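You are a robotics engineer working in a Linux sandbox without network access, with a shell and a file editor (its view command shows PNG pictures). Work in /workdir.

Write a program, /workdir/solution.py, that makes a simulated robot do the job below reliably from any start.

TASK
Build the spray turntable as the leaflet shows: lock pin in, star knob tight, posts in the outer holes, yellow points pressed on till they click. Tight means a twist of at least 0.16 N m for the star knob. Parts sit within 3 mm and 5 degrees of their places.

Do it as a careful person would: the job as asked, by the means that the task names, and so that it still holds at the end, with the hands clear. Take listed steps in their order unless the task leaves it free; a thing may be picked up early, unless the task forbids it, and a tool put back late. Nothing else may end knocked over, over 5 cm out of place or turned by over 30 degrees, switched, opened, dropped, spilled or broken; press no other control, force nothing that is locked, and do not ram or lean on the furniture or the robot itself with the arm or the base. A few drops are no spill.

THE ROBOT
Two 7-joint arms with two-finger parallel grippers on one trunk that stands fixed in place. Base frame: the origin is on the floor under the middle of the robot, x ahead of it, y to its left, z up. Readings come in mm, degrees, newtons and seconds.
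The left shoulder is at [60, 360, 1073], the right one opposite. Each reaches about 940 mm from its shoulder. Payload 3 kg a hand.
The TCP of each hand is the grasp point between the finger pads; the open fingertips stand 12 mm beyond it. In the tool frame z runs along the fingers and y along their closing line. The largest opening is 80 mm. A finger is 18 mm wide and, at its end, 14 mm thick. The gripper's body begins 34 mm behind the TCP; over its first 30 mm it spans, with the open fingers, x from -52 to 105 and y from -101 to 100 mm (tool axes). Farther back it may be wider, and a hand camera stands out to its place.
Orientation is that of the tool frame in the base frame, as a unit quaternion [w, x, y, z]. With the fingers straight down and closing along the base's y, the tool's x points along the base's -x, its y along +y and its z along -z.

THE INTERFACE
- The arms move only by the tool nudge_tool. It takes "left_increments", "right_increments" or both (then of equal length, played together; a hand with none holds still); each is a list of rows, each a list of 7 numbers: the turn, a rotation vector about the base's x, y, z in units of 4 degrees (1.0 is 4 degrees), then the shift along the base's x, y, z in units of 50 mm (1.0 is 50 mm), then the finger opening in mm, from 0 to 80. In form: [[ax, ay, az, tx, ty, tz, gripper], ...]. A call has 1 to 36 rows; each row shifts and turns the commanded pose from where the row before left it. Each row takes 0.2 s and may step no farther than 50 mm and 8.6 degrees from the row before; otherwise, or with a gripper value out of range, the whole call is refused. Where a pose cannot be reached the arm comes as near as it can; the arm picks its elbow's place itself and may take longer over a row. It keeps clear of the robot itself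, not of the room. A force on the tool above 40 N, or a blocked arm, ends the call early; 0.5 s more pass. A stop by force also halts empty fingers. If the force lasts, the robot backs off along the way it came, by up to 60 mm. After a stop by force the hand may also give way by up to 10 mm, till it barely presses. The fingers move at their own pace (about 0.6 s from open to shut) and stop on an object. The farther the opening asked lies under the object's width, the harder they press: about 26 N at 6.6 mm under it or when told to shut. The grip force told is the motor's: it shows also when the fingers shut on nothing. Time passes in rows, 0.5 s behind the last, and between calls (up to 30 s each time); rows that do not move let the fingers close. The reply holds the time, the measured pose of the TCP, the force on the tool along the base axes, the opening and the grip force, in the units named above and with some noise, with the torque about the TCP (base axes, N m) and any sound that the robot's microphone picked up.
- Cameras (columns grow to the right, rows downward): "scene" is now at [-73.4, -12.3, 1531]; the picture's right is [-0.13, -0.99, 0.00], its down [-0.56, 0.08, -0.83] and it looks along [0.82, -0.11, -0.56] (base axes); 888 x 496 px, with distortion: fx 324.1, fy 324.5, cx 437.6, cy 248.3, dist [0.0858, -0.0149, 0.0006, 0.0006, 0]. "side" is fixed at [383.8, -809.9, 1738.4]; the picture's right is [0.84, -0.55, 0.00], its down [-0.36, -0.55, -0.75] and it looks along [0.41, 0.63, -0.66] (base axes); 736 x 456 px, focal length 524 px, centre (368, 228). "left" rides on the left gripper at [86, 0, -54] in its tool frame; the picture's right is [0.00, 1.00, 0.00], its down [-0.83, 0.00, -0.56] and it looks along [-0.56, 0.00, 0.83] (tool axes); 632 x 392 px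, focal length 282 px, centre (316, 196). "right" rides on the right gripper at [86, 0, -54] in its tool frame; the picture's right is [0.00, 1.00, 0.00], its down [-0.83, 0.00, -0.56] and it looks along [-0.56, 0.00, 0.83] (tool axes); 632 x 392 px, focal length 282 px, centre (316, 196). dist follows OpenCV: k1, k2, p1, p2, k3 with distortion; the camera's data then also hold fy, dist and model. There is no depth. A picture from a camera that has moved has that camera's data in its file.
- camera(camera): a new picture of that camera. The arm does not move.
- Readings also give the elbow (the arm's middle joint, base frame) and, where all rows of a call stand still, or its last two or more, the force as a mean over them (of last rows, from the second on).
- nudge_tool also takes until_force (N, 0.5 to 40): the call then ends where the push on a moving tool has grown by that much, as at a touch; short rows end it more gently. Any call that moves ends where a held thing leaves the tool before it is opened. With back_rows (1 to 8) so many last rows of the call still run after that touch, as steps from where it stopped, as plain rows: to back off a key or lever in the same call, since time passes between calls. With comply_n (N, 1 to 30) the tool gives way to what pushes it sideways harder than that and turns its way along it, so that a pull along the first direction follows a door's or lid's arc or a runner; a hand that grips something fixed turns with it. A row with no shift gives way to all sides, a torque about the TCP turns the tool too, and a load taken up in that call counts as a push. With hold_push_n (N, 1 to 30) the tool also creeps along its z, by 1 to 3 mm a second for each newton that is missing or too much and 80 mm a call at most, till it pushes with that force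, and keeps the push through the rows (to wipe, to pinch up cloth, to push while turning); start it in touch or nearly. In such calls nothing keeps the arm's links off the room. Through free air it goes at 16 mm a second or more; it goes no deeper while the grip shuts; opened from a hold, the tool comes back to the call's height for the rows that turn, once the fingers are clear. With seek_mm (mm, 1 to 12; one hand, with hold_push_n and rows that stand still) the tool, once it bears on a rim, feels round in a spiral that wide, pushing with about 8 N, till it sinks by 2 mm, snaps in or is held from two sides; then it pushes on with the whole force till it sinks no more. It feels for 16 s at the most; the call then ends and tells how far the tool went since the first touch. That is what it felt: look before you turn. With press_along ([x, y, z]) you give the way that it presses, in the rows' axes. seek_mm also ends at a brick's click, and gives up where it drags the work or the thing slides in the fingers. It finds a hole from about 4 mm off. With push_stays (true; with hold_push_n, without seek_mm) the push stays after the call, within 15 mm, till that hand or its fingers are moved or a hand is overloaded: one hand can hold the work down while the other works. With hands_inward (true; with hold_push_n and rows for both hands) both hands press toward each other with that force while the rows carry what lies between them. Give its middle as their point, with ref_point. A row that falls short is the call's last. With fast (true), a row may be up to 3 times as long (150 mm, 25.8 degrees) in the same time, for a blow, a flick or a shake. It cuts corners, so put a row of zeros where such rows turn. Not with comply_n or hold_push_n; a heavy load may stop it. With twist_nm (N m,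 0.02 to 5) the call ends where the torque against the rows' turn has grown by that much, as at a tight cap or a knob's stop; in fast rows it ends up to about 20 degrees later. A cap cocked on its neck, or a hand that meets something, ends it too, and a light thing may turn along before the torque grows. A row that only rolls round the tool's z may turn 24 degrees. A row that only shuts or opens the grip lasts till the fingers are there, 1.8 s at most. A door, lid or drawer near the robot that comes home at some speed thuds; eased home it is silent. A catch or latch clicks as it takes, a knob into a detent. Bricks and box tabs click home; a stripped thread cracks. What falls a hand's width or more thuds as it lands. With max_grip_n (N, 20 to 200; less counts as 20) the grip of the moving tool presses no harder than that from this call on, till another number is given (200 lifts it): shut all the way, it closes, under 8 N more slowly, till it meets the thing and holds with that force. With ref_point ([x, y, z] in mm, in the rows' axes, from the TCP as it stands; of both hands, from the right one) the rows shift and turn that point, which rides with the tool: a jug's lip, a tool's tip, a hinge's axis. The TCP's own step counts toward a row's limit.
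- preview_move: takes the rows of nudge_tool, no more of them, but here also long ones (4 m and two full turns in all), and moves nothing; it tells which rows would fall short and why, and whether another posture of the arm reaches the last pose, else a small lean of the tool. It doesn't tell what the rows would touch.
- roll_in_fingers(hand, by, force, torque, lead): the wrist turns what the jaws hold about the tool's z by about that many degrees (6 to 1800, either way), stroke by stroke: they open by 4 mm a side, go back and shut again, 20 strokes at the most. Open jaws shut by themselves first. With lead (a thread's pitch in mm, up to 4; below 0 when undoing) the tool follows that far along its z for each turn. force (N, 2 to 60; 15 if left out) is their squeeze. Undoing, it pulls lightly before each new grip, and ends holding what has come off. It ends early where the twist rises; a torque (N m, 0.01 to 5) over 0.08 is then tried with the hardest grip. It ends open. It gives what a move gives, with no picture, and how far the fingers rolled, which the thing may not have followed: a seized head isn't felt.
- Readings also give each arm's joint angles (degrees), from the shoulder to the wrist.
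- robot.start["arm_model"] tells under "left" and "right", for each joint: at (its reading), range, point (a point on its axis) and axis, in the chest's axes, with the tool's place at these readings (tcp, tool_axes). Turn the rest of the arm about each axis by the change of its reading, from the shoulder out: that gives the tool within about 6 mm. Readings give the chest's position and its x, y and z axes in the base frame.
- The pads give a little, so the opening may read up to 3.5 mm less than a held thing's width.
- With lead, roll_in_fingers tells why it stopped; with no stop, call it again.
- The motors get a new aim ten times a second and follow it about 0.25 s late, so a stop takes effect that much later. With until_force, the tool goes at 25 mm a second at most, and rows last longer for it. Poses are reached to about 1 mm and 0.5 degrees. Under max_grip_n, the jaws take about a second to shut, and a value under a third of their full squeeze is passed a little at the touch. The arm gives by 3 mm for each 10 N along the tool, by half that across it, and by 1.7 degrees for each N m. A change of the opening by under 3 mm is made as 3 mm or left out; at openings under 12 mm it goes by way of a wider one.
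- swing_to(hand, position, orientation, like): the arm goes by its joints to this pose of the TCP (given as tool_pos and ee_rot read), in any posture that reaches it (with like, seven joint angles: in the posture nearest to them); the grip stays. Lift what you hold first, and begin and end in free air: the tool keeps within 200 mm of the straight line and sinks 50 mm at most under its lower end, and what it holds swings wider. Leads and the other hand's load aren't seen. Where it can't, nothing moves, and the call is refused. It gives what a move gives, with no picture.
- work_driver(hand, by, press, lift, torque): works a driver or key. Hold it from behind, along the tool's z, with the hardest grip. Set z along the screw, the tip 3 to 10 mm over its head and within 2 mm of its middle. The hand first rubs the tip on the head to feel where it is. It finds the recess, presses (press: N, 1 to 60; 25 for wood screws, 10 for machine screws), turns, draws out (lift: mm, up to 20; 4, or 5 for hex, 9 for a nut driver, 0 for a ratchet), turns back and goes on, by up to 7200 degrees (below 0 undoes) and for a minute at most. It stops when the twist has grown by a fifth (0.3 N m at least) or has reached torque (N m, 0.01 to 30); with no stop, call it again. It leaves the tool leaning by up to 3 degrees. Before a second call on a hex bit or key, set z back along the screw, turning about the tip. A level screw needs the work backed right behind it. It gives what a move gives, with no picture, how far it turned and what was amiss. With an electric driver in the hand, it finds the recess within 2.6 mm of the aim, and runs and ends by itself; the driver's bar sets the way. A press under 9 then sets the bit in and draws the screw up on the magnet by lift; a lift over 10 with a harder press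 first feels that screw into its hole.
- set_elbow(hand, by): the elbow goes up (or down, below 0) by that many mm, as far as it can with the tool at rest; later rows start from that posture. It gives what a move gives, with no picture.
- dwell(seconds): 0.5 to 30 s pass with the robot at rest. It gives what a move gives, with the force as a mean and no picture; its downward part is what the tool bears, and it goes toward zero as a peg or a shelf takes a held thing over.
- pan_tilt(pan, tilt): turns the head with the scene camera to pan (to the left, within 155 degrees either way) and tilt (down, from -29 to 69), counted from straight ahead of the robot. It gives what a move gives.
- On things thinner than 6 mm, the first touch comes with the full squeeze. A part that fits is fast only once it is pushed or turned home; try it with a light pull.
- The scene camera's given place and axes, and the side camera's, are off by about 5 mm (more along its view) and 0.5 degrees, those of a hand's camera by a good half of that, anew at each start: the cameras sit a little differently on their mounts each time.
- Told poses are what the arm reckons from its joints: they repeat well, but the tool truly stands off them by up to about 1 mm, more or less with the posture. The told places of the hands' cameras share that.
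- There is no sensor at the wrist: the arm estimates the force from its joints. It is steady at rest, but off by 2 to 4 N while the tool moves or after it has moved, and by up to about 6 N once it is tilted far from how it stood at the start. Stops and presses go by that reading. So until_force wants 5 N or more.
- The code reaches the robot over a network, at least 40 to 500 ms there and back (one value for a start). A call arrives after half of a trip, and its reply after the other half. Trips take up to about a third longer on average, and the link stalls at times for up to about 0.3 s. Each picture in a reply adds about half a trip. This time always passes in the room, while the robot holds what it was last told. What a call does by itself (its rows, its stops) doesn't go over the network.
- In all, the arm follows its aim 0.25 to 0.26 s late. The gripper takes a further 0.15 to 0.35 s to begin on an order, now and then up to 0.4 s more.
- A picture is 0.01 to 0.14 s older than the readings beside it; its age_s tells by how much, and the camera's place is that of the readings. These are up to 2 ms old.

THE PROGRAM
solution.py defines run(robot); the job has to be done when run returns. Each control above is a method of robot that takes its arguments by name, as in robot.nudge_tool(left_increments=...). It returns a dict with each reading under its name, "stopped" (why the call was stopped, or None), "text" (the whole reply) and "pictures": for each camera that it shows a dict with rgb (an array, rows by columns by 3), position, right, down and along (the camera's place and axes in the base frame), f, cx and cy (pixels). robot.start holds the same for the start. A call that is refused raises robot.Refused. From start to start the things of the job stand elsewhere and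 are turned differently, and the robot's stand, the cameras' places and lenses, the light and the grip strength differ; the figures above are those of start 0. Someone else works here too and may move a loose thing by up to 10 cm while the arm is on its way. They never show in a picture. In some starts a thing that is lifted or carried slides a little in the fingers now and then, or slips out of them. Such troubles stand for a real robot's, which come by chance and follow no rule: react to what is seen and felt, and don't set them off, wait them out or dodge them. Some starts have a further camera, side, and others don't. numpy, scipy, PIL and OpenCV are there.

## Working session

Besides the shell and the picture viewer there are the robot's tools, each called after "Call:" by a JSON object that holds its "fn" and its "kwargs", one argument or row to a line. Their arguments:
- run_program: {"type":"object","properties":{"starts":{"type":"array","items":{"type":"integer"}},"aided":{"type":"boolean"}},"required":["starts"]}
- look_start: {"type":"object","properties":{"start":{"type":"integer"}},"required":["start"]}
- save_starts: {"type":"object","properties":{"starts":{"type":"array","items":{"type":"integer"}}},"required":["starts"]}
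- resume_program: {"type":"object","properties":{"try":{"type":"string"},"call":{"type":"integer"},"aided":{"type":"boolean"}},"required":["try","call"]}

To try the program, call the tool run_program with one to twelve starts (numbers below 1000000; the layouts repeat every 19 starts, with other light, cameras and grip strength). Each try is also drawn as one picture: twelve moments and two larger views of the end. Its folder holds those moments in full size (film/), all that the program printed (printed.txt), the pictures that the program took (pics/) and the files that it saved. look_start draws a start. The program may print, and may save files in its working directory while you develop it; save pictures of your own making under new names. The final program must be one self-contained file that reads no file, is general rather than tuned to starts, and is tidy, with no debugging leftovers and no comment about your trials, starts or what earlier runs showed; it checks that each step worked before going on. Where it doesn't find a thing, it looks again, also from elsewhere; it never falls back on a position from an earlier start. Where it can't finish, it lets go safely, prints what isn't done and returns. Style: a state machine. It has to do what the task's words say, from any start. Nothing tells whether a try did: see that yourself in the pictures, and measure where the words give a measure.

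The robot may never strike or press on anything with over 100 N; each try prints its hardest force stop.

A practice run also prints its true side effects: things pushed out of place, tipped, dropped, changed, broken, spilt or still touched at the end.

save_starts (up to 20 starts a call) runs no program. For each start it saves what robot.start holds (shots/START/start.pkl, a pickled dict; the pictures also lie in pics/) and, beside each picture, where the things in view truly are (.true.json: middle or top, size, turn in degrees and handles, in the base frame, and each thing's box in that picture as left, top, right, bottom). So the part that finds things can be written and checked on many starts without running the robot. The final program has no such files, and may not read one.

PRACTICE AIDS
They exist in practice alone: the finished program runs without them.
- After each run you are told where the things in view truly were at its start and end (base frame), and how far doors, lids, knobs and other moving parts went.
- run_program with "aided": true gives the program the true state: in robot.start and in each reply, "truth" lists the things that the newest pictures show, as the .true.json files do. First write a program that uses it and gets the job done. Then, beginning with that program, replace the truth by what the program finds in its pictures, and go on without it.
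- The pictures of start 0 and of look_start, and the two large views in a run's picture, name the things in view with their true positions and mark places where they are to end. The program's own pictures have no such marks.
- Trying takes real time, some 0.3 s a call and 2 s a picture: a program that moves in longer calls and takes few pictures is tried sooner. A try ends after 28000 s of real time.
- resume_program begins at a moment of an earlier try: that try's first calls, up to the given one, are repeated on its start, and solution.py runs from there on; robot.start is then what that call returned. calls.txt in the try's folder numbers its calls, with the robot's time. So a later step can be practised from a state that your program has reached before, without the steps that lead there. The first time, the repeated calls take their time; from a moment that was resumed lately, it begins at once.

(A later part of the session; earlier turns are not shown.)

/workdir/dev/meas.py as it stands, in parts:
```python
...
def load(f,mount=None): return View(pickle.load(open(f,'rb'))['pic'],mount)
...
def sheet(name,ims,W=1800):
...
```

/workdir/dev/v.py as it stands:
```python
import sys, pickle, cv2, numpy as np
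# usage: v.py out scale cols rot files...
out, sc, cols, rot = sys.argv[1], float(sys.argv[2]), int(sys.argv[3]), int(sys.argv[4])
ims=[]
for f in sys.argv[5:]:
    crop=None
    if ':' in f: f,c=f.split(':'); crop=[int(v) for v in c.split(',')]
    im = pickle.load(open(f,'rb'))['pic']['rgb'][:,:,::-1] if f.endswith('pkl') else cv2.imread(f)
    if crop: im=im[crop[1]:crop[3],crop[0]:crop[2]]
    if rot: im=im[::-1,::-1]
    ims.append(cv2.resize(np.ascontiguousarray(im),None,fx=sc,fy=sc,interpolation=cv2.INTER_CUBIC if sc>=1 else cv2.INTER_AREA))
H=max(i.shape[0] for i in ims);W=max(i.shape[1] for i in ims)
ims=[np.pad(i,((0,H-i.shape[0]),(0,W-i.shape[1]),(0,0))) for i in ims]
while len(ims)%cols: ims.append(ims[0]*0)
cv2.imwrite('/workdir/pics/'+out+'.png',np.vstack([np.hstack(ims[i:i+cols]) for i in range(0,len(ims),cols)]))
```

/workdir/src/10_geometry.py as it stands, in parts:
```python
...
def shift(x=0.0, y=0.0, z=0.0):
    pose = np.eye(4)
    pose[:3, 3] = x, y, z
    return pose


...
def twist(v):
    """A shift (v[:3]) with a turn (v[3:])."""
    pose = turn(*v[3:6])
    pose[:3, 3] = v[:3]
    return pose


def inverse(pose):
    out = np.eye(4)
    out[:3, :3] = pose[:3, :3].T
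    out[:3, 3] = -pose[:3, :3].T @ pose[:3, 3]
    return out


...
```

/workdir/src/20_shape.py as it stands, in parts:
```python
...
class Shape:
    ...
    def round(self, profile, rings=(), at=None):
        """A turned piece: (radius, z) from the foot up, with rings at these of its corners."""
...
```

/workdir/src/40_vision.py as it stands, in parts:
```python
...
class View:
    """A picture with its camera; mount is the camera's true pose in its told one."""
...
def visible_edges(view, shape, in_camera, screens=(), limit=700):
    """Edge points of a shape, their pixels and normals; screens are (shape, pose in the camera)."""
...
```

View /workdir/start0/pics/000_scene.png

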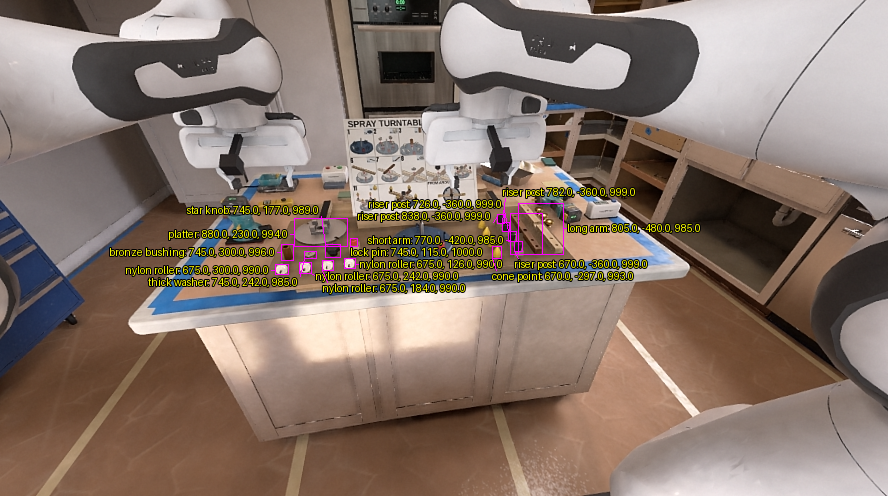

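```bash
cd /workdir; ls shots/0 shots/0/pics; ls runs/006_start1 | head -80 | tr '\n' ' '; ls runs/008_start1 | tr '\n' ' '; python3 -c "
import pickle
s=pickle.load(open('shots/0/start.pkl','rb'))
print(s.keys()); print(s['arm_model']); print({k:(v if k!='rgb' else v.shape) for k,v in s['pictures']['scene'].items()})
"
```

```text
shots/0:
pics
start.pkl

shots/0/pics:
000_left.json
000_left.png
000_left.true.json
000_right.json
000_right.png
000_right.true.json
000_scene.json
000_scene.png
000_scene.true.json
000_side.json
000_side.png
000_side.true.json
bush_down.pkl bush_left.pkl bush_lift.pkl bush_over.pkl bush_pre.pkl bush_shut.pkl calls.txt film film.png knob_down.pkl knob_lift.pkl knob_over.pkl knob_pre.pkl knob_shut.pkl long_down.pkl long_left.pkl long_lift.pkl long_over.pkl long_pre.pkl long_shut.pkl pics pin_down.pkl pin_left.pkl pin_lift.pkl pin_over.pkl pin_pre.pkl pin_shut.pkl plat_down.pkl plat_left.pkl plat_lift.pkl plat_over.pkl plat_pre.pkl plat_shut.pkl printed.txt roller0_down.pkl roller0_left.pkl roller0_lift.pkl roller0_over.pkl roller0_pre.pkl roller0_shut.pkl roller1_down.pkl roller1_left.pkl roller1_lift.pkl roller1_over.pkl roller1_pre.pkl roller1_shut.pkl roller2_down.pkl roller2_left.pkl roller2_lift.pkl roller2_over.pkl roller2_pre.pkl roller2_shut.pkl roller3_down.pkl roller3_left.pkl roller3_lift.pkl roller3_over.pkl roller3_pre.pkl roller3_shut.pkl short_down.pkl short_left.pkl short_lift.pkl short_over.pkl short_pre.pkl short_shut.pkl solution.py wash_down.pkl wash_left.pkl wash_lift.pkl wash_over.pkl wash_pre.pkl wash_shut.pkl calls.txt cone0_down.pkl cone0_left.pkl cone0_lift.pkl cone0_over.pkl cone0_pre.pkl cone0_shut.pkl cone1_down.pkl cone1_left.pkl cone1_lift.pkl cone1_over.pkl cone1_pre.pkl cone1_shut.pkl cone2_down.pkl cone2_left.pkl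 cone2_lift.pkl cone2_over.pkl cone2_pre.pkl cone2_shut.pkl cone3_down.pkl cone3_left.pkl cone3_lift.pkl cone3_over.pkl cone3_pre.pkl cone3_shut.pkl film film.png final.pkl knob_left.pkl pics post0_down.pkl post0_left.pkl post0_lift.pkl post0_over.pkl post0_pre.pkl post0_shut.pkl post1_down.pkl post1_left.pkl post1_lift.pkl post1_over.pkl post1_pre.pkl post1_shut.pkl post2_down.pkl post2_left.pkl post2_lift.pkl post2_over.pkl post2_pre.pkl post2_shut.pkl post3_down.pkl post3_left.pkl post3_lift.pkl post3_over.pkl post3_pre.pkl post3_shut.pkl printed.txt solution.py dict_keys(['stopped', 'text', 'time', 'left_tool_pos', 'left_ee_rot', 'left_contact_force', 'left_wrist_torque', 'left_width', 'left_gripper_force', 'left_joint angles', 'left_elbow', 'right_tool_pos', 'right_ee_rot', 'right_contact_force', 'right_wrist_torque', 'right_width', 'right_gripper_force', 'right_joint angles', 'right_elbow', 'chest position', 'chest axes', 'head pan, tilt', 'pictures', 'arm_model'])
{'left': {'at': [8.87, -3.14, 3.37, 92.57, 0.18, 90.54, 12.25], 'range': [[-164.0, 164.0], [-99.0, 99.0], [-164.0, 164.0], [6.0, 174.0], [-164.0, 164.0], [-33.0, 179.0], [-209.0, 119.0]], 'point': [[60.0, 360.0, 0.0], [60.0, 360.0, 0.0], [42.9, 362.7, 315.5], [123.4, 345.2, 320.0], [497.8, 263.7, 406.3], [497.8, 263.7, 406.3], [583.9, 245.1, 299.4]], 'axis': [[0.0, 0.0, -1.0], [0.1542, 0.988, 0.0], [0.0541, -0.0084, -0.9985], [0.2119, 0.9773, 0.0032], [-0.9772, 0.212, -0.0099], [0.212, 0.9773, 0.0], [-0.0005, 0.0001, 1.0]], 'slides': [False, False, False, False, False, False, False], 'tcp': [583.9, 245.0, 199.4], 'tool_axes': [[-1.0, -0.0003, -0.0005], [-0.0003, 1.0, -0.0001], [0.0005, -0.0001, -1.0]]}, 'right': {'at': [15.04, -18.82, 8.69, 103.62, 2.84, 95.07, 23.38], 'range': [[-164.0, 164.0], [-99.0,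 99.0], [-164.0, 164.0], [6.0, 174.0], [-164.0, 164.0], [-33.0, 179.0], [-209.0, 119.0]], 'point': [[60.0, -360.0, 0.0], [60.0, -360.0, 0.0], [-38.5, -386.5, 299.1], [32.8, -354.4, 325.4], [375.4, -200.9, 440.9], [375.4, -200.9, 440.9], [456.0, -165.8, 333.8]], 'axis': [[0.0, 0.0, 1.0], [-0.2594, 0.9658, 0.0], [-0.3116, -0.0837, 0.9465], [-0.3946, 0.9176, -0.0488], [0.9135, 0.3975, 0.0871], [-0.399, 0.9169, 0.0006], [-0.0014, 0.0001, -1.0]], 'slides': [False, False, False, False, False, False, False], 'tcp': [455.8, -165.8, 233.8], 'tool_axes': [[-1.0, -0.0024, 0.0014], [-0.0024, 1.0, 0.0001], [-0.0014, 0.0001, -1.0]]}}
{'position': array([ -73.4,  -12.3, 1531. ]), 'right': array([-0.1345, -0.9909,  0.    ]), 'down': array([-0.5576,  0.0757, -0.8267]), 'along': array([ 0.8192, -0.1112, -0.5627]), 'f': 324.1, 'cx': 437.6, 'cy': 248.3, 'fy': 324.5, 'dist': array([ 0.0858, -0.0149,  0.0006,  0.0006,  0.    ]), 'model': 'radial', 'age_s': 0.107, 'rgb': (496, 888, 3)}
```

```bash
cd /workdir; R=runs/006_start1; python3 dev/v.py a 0.75 4 1 $R/roller0_pre.pkl $R/roller0_lift.pkl $R/roller0_over.pkl $R/roller0_left.pkl $R/bush_pre.pkl $R/bush_over.pkl $R/plat_pre.pkl $R/plat_over.pkl $R/pin_pre.pkl $R/pin_over.pkl $R/long_pre.pkl $R/long_over.pkl $R/short_over.pkl $R/wash_pre.pkl $R/wash_over.pkl $R/knob_over.pkl runs/008_start1/post0_pre.pkl runs/008_start1/post1_over.pkl runs/008_start1/cone1_over.pkl runs/008_start1/final.pkl
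```

```text
(no output)
```

View /workdir/pics/a.png

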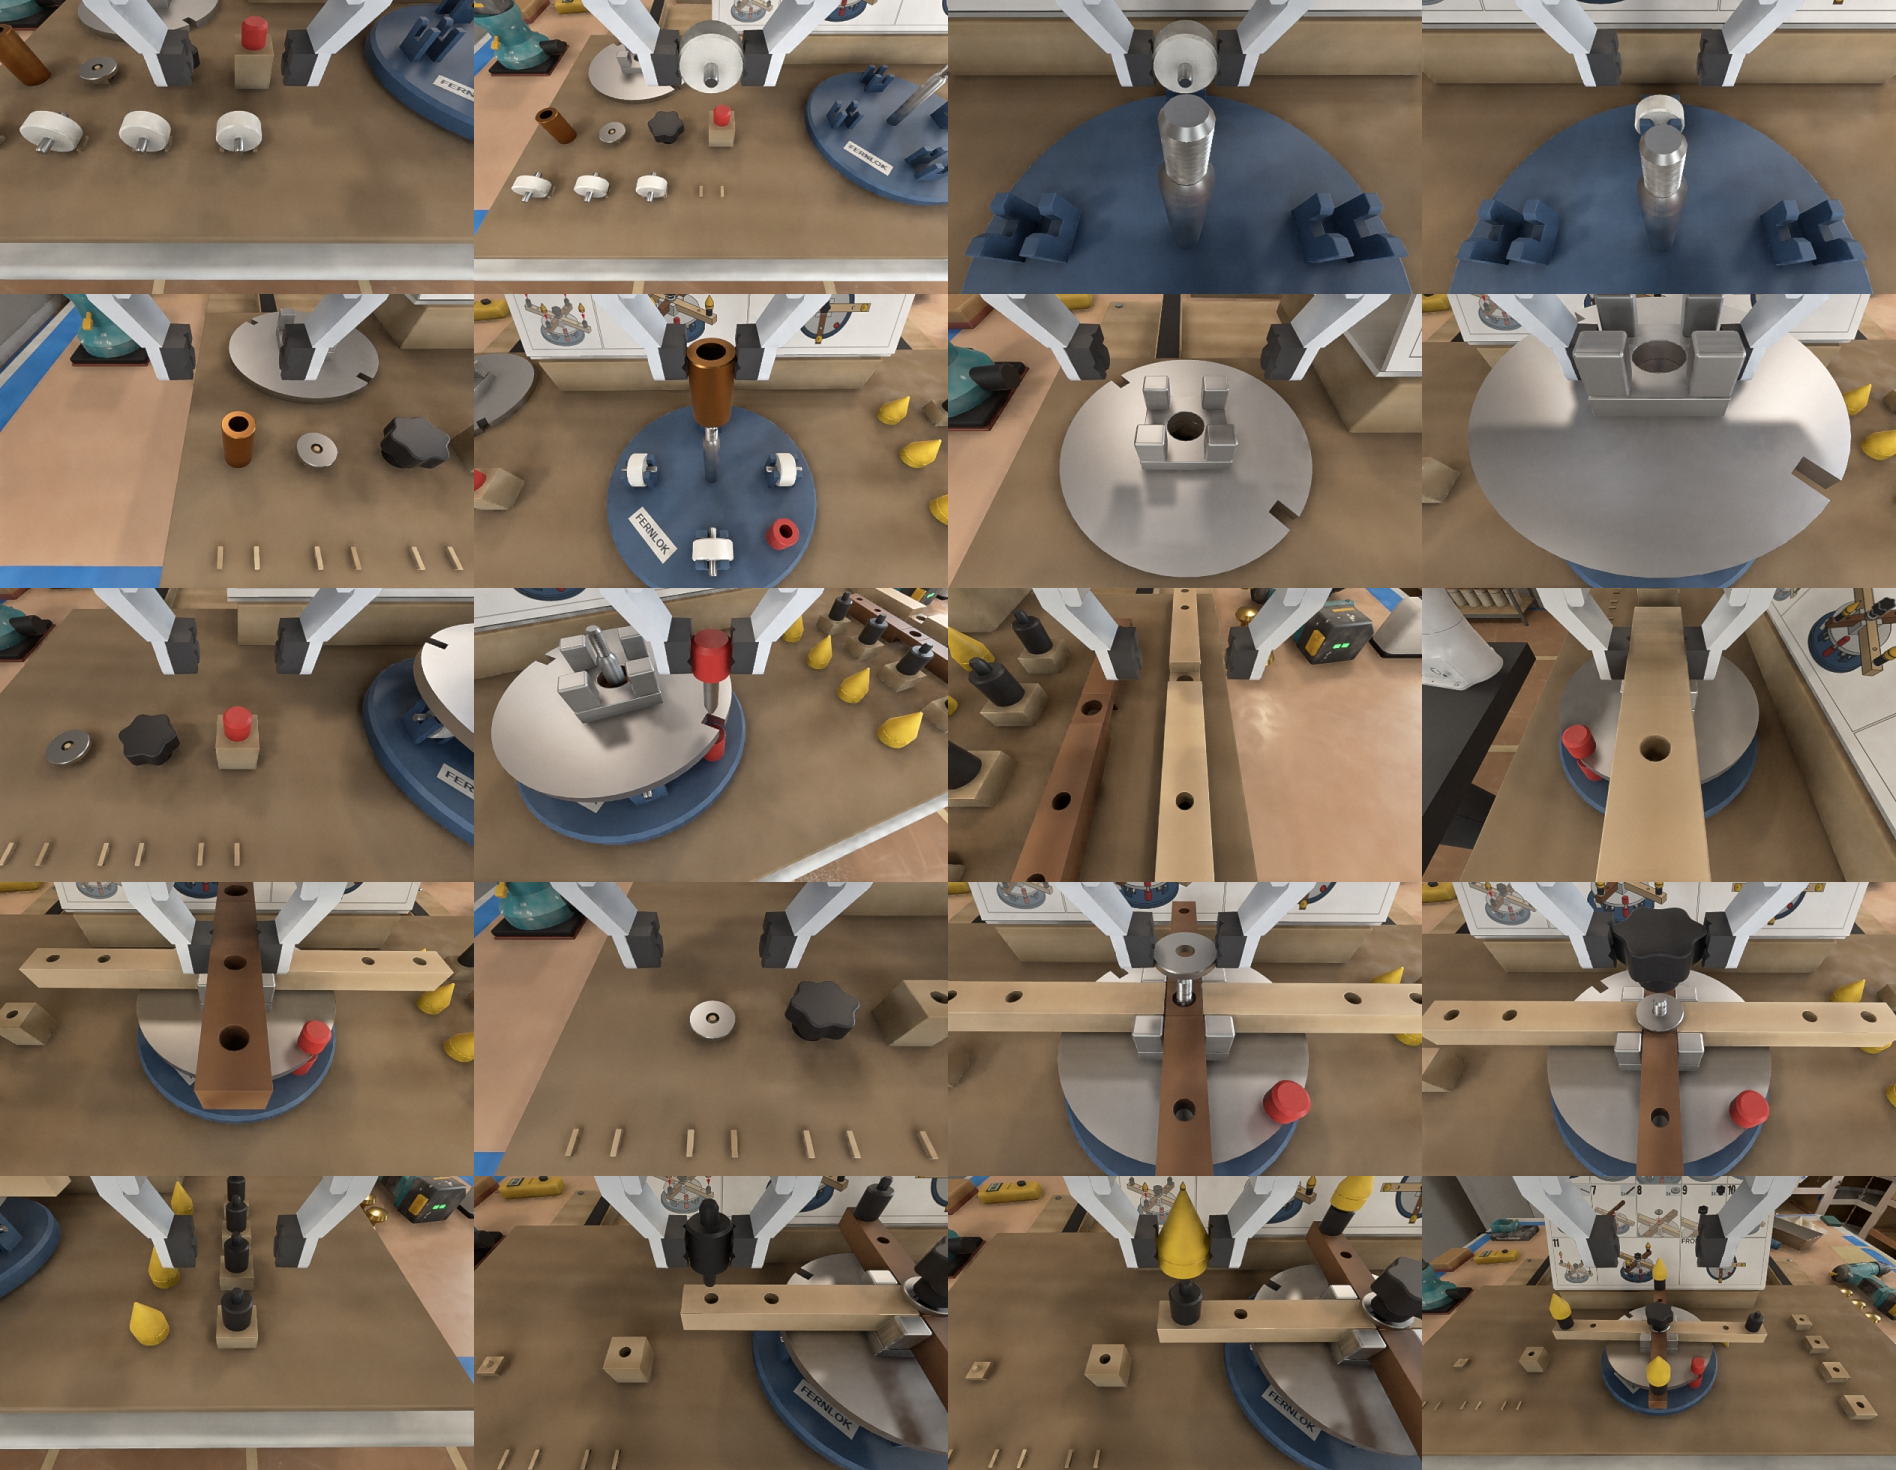

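```bash
cd /workdir; python3 dev/v.py a 0.7 3 0 $(for i in 0 1 2 3 4 5 6 7 8 9 10 11 12 13 14; do echo shots/$i/pics/000_scene.png; done); cat runs/006_start1/solution.py | tail -40; cat runs/008_start1/solution.py | tail -22; cat runs/006_start1/calls.txt | tail -3
```

```text
        s.pic(h, name+'_lift')
    def put(s, h, p, yaw, above, opening, name, force=8, safe=1130, over=3, release=True):
        p = np.array(p, float)+[0, 0, 976]
        R = s.yawto(h, yaw)
        s.move(h, [p[0], p[1], safe], R, step=25)
        s.go(h, p+[0, 0, above], R); s.pic(h, name+'_over'); s.show(h, name+' over')
        rep = s.move(h, p-[0, 0, over], R, step=3, until_force=force); s.show(h, name+' down')
        print('   short by', s.pos(h)-p, [l for l in rep['text'].split('\n') if 'sound' in l or 'hear' in l])
        if s.pos(h)[2]-p[2] > 2.5:
            rep = s.rows(h, [[0]*7]*3, hold_push_n=8, seek_mm=3); s.show(h, name+' seek')
            print('   short by', s.pos(h)-p, rep['text'][-400:])
        s.pic(h, name+'_down')
        if release: s.leave(h, opening, name, safe)
    def leave(s, h, opening, name, safe=1130):
        s.move(h, None, None, opening, still=4)
        q = s.pos(h); s.move(h, q+[0, 0, 40], step=10); s.pic(h, name+'_left')
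        s.move(h, [q[0], q[1], safe])
def run(robot):
    x = X(robot)
    B = np.array([605., -35, 0])
    x.move('right', [400, -400, 1300])
    for i, (d, yaw) in enumerate([((62, 0), 0), ((-62, 0), 0), ((0, 62), 90), ((0, -62), -90)]):
        x.pick('left', [525, 176+58*i, 17], 0, 42, f'roller{i}')
        x.put('left', B+[d[0], d[1], 33+3], yaw, 30, 36, f'roller{i}')
    x.pick('left', [595, 350, 42], 0, 40, 'bush', 1150)
    x.put('left', B+[0, 0, 66], 0, 80, 32, 'bush', safe=1150, over=0)
    x.pick('left', [730, 280, 21.5], 0, 72, 'plat', 1120)
    x.put('left', B+[0, 0, 47+21.5], 0, 60, 66, 'plat', safe=1120)
    x.pick('left', [595, 165, 45], 0, 36, 'pin')
    x.put('left', B+[-51.6, -51.6, 55+14], -20, 40, 30, 'pin')
    x.move('left', [450, 350, 1250], x.yawto('left', 0))
    x.pick('right', [655-42, -430, 14], 0, 42, 'long')
    x.put('right', B+[0, -42, 65+14], 90, 45, 36, 'long')
    x.pick('right', [620-42, -370, 14], 0, 40, 'short')
    x.put('right', B+[-42, 0, 65+14], 0, 45, 32, 'short')
    x.move('right', [400, -400, 1250])
    x.pick('left', [595, 292, 18], 0, 46, 'wash')
    x.put('left', B+[0, 0, 83+14], 0, 22, 42, 'wash', over=0)
    x.pick('left', [595, 227, 25], 0, 54, 'knob', 1150)
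    x.put('left', B+[0, 0, 97+25], 0, 15, 52, 'knob', release=False, safe=1150)
    r = x.take(robot.dwell(seconds=1)); print(r['left_wrist_torque'])
    for i in range(8):
        r = x.rows('left', [[0, 0, -0.5, 0, 0, 0, 0]]+[[0]*7]*3); print(i, np.degrees(Rot.from_matrix(x.rot('left') @ DOWN.T).as_rotvec())[2].round(1), r['left_wrist_torque'], r['left_width'], extra(r))
        if abs(r['left_wrist_torque'][2]) > 0.55: break
    x.leave('left', 60, 'knob', 1200)
    x.move('left', [450, 350, 1250], Rz(-60)@DOWN)
    holes = [(94, 0), (0, 132), (-94, 0), (0, -132)]
    for i, d in enumerate(holes):
        x.pick('right', [520+56*i, -310, 30], 0, 38, f'post{i}', 1170)
        x.put('right', B+[d[0], d[1], 82+15], 0, 28, 32, f'post{i}', safe=1170)
    for i, d in enumerate(holes):
        x.pick('right', [520+56*i, -247, 14], 0, 42, f'cone{i}', 1170)
        p = B+[d[0], d[1], 976+82+21+14]
        x.move('right', [p[0], p[1], 1170]); x.go('right', p+[0, 0, 22]); x.pic('right', f'cone{i}_over')
        x.move('right', p+[0, 0, 12])
        for k in range(13):
            r = x.rows('right', [[0, 0, 0, 0, 0, -1.5/50, 0]]+[[0]*7]*2)
            print('  ', i, (x.pos('right')-p).round(1), r['right_contact_force'], r['right_width'], extra(r))
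            if r['right_contact_force'][2] > 27: break
        x.pic('right', f'cone{i}_down')
        x.leave('right', 38, f'cone{i}', 1170)
    x.look('right', [605, -35, 1060], 300, 45, name='final')
219 282.2 s camera
220 284.0 s nudge_tool
221 284.1 s camera
```

View /workdir/pics/a.png

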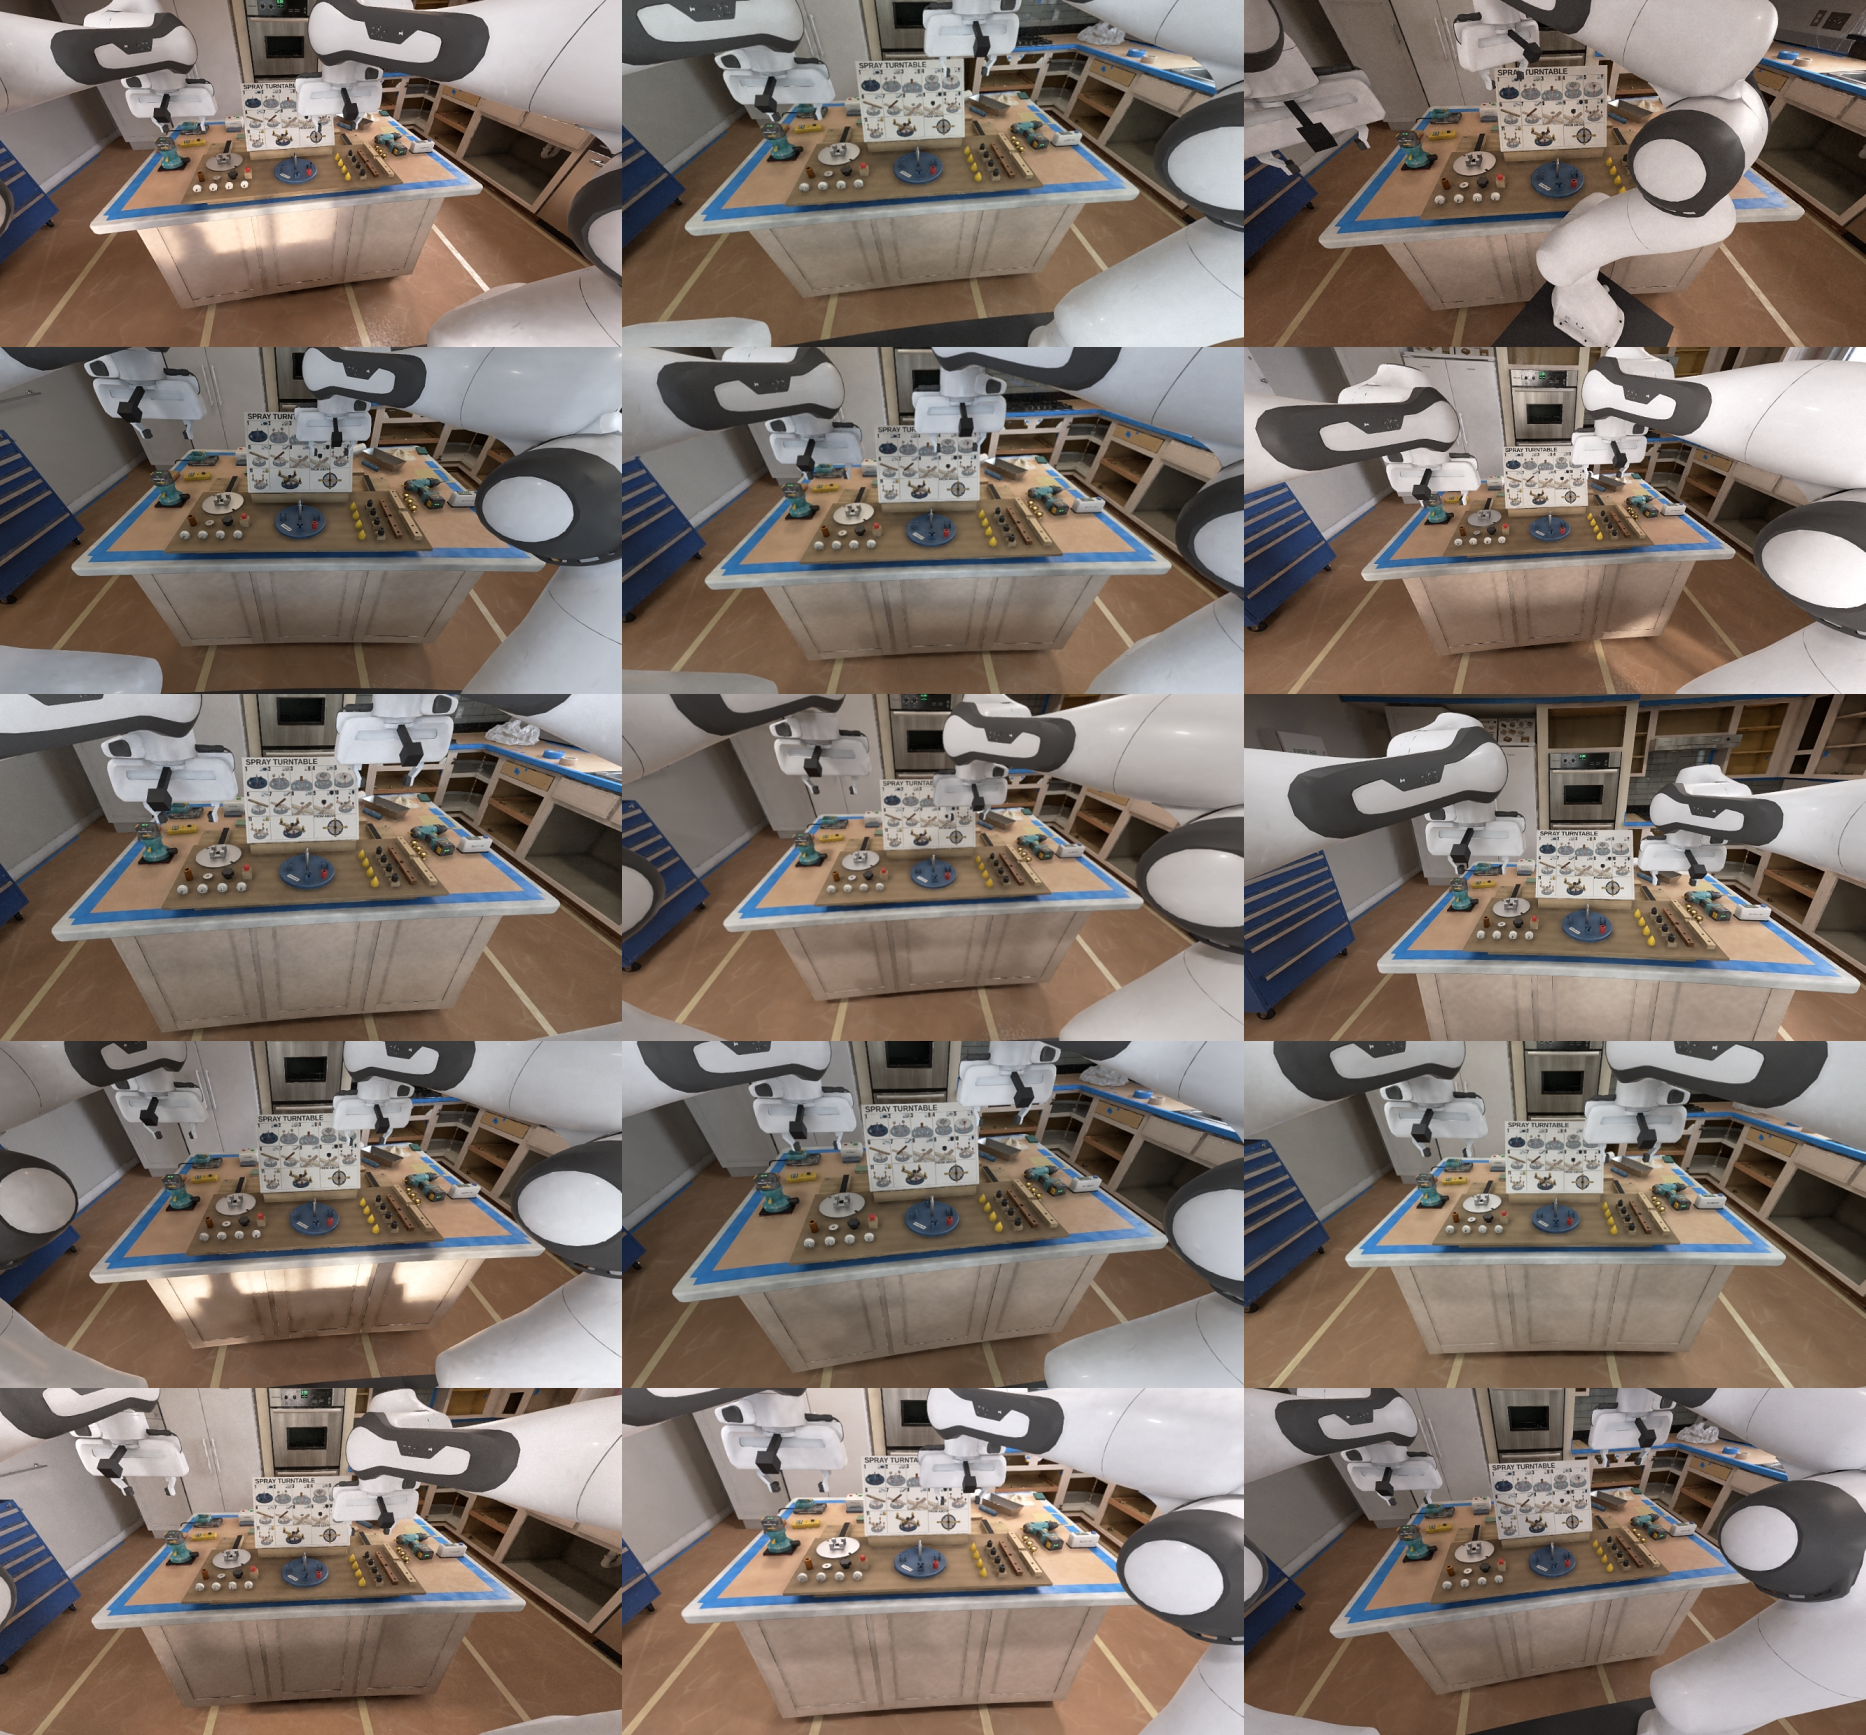

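```bash
cd /workdir; cat > dev/f1.py <<'E'
exec(open('/workdir/dev/meas.py').read())
M=twist([-0.41,2.6,4.05,.44,.06,.06])
from scipy.spatial.transform import Rotation as Rot
def tool(rep,h):
    q=rep[h+'_ee_rot']; T=shift(*rep[h+'_tool_pos']); T[:3,:3]=Rot.from_quat([q[1],q[2],q[3],q[0]]).as_matrix(); return T
ims=[]
for n in ('wash_pre','pin_pre','roller0_left'):
    d=pickle.load(open(f'/workdir/runs/006_start1/{n}.pkl','rb')); v=View(d['pic'],M); T=tool(d['rep'],'left'); w=d['rep']['left_width']
    print(n,w, (inverse(T)@v.told).round(3), d['rep'].keys())
    s=Shape()
    for k in (1,-1): s.box((-9,9),sorted((k*w/2,k*(w/2+7))),(-5,12))
    im=cv2.resize(v.rgb[:,:,::-1].astype(np.uint8),None,fx=5,fy=5,interpolation=cv2.INTER_CUBIC)
    _,px,_=visible_edges(v,s,inverse(v.pose)@T)
    for p in px:
        q=np.round((p+0.5)*5-0.5).astype(int); im[q[1]:q[1]+2,q[0]:q[0]+2]=(0,255,0)
    ims.append(np.ascontiguousarray(im[260*5:,140*5:490*5][::-1,::-1]))
sheet('a',ims[:2])
E
python3 dev/f1.py | head -8
```

```text
Traceback (most recent call last):
  File "/workdir/dev/f1.py", line 8, in <module>
    d=pickle.load(open(f'/workdir/runs/006_start1/{n}.pkl','rb')); v=View(d['pic'],M); T=tool(d['rep'],'left'); w=d['rep']['left_width']
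                                                                                         ~~~~^^^^^^^^^^^^^^^^^
  File "/workdir/dev/f1.py", line 5, in tool
    q=rep[h+'_ee_rot']; T=shift(*rep[h+'_tool_pos']); T[:3,:3]=Rot.from_quat([q[1],q[2],q[3],q[0]]).as_matrix(); return T
      ~~~^^^^^^^^^^^^^
KeyError: 'left_ee_rot'
```

View /workdir/pics/a.png

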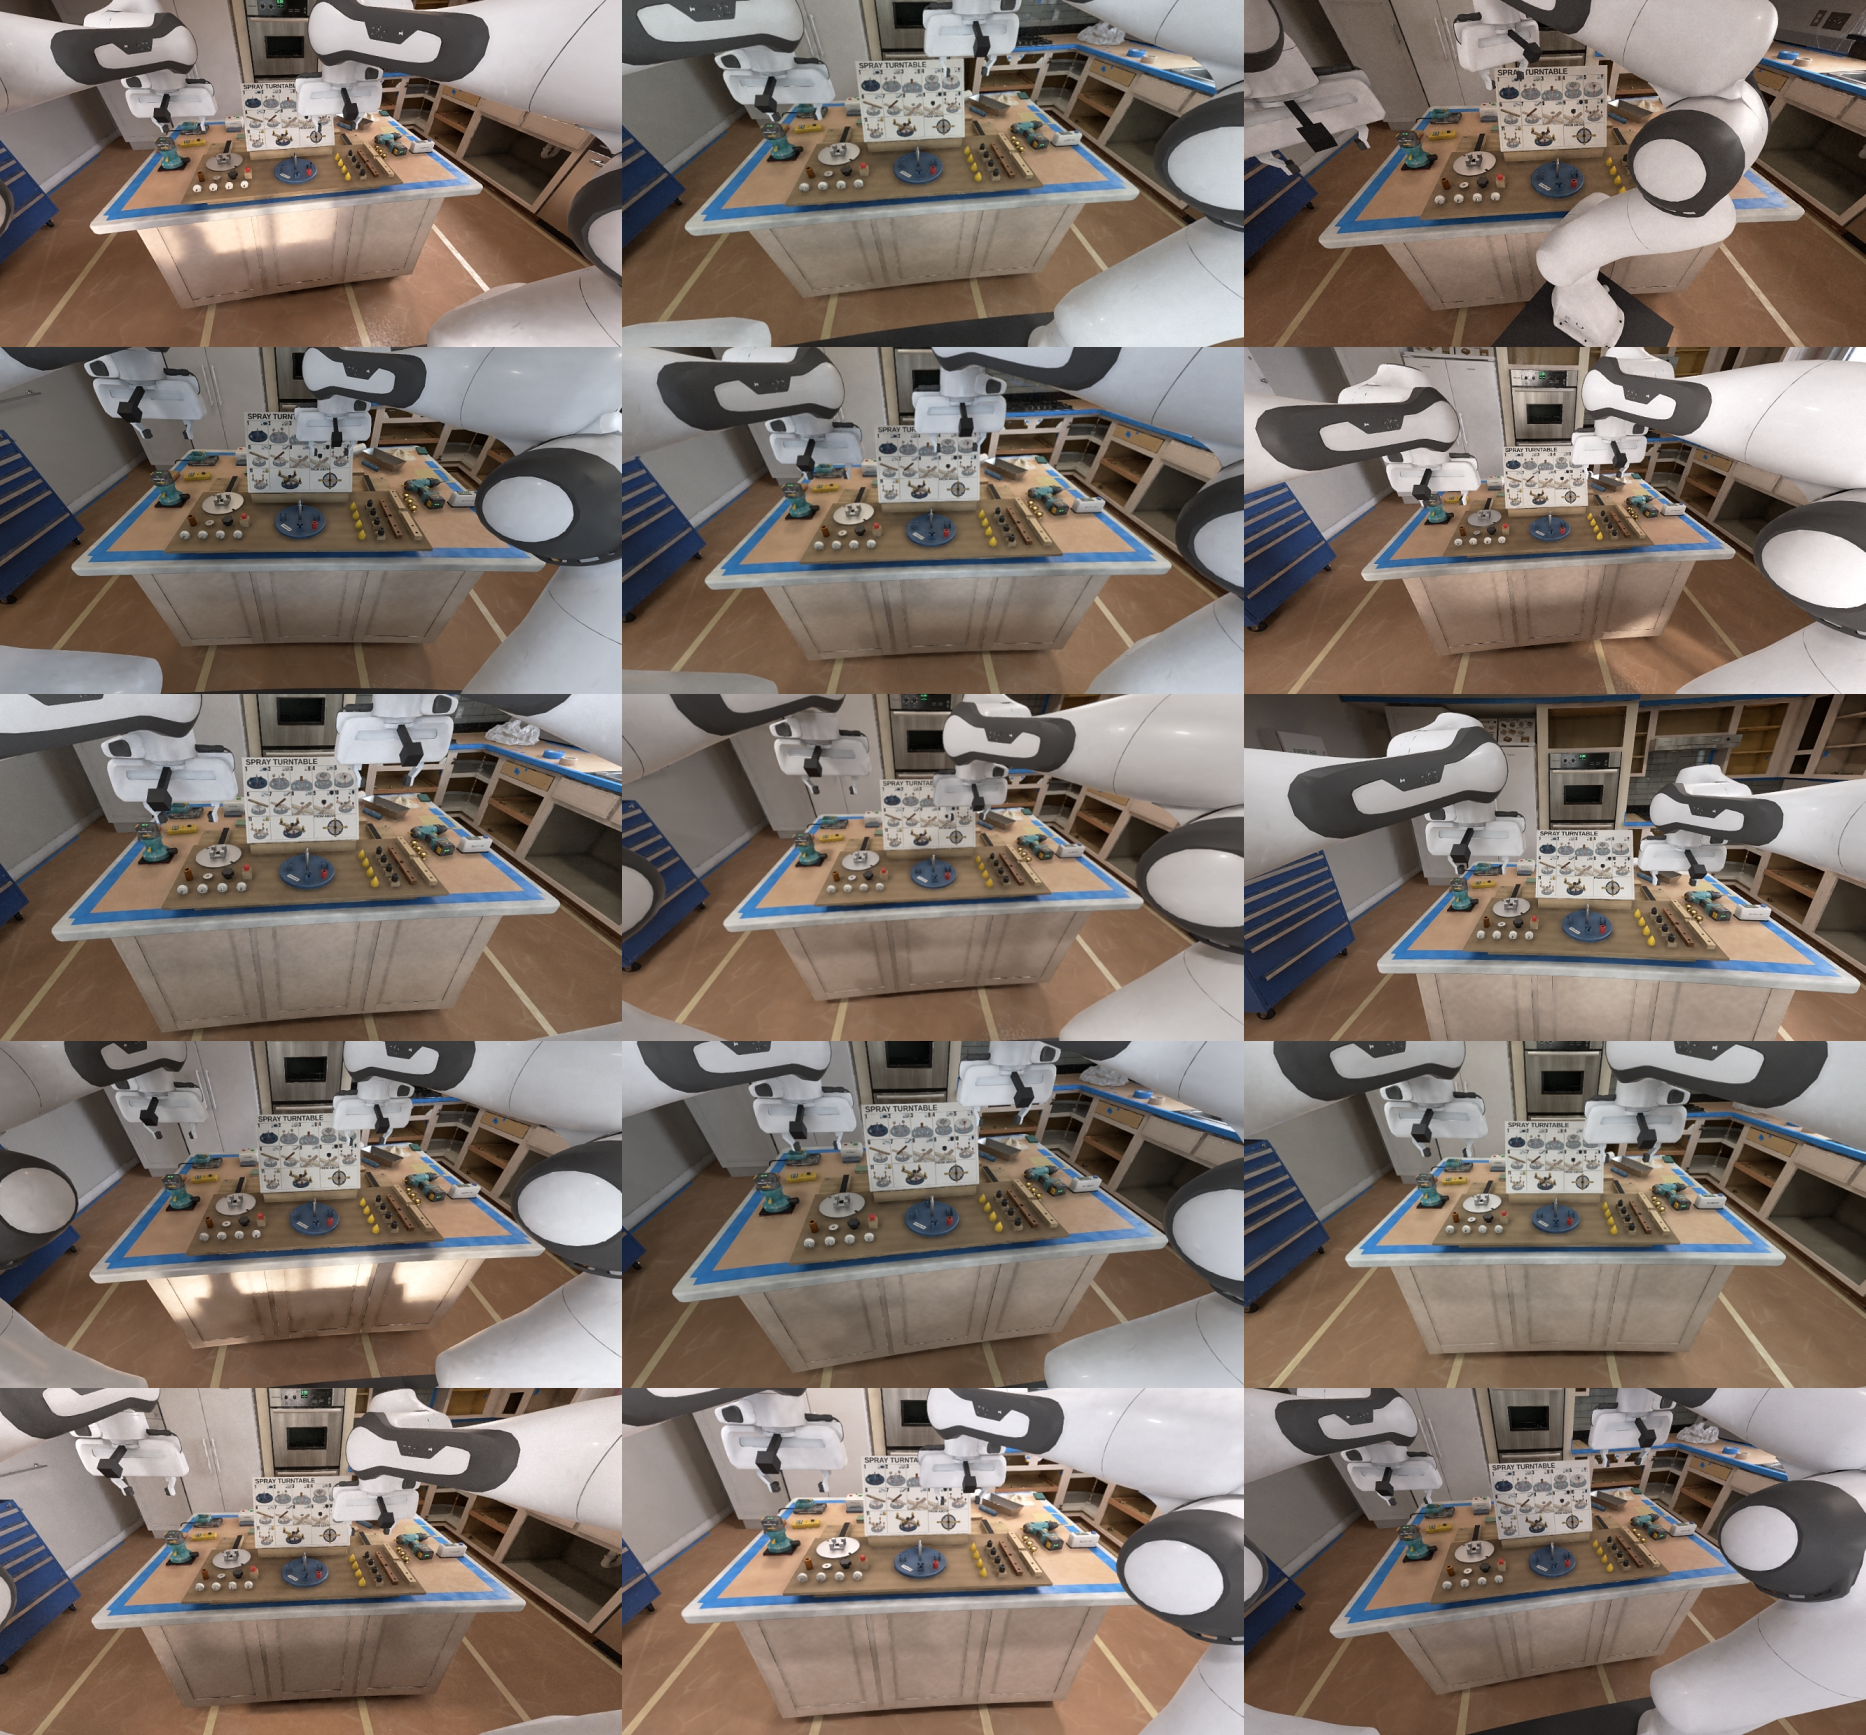

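```bash
cd /workdir; sed -i "s/T=tool(d\['rep'\],'left'); w=d\['rep'\]/T=tool(d['last'],'left'); w=d['last']/" dev/f1.py; python3 dev/f1.py | head -5
```

```text
wash_pre 45.8 [[ -0.    -0.83  -0.56  86.  ]
 [  1.    -0.    -0.     0.03]
 [ -0.    -0.56   0.83 -54.5 ]
 [  0.     0.     0.     1.  ]] dict_keys(['stopped', 'text', 'taken'])
pin_pre 35.8 [[ -0.    -0.83  -0.56  86.1 ]
```

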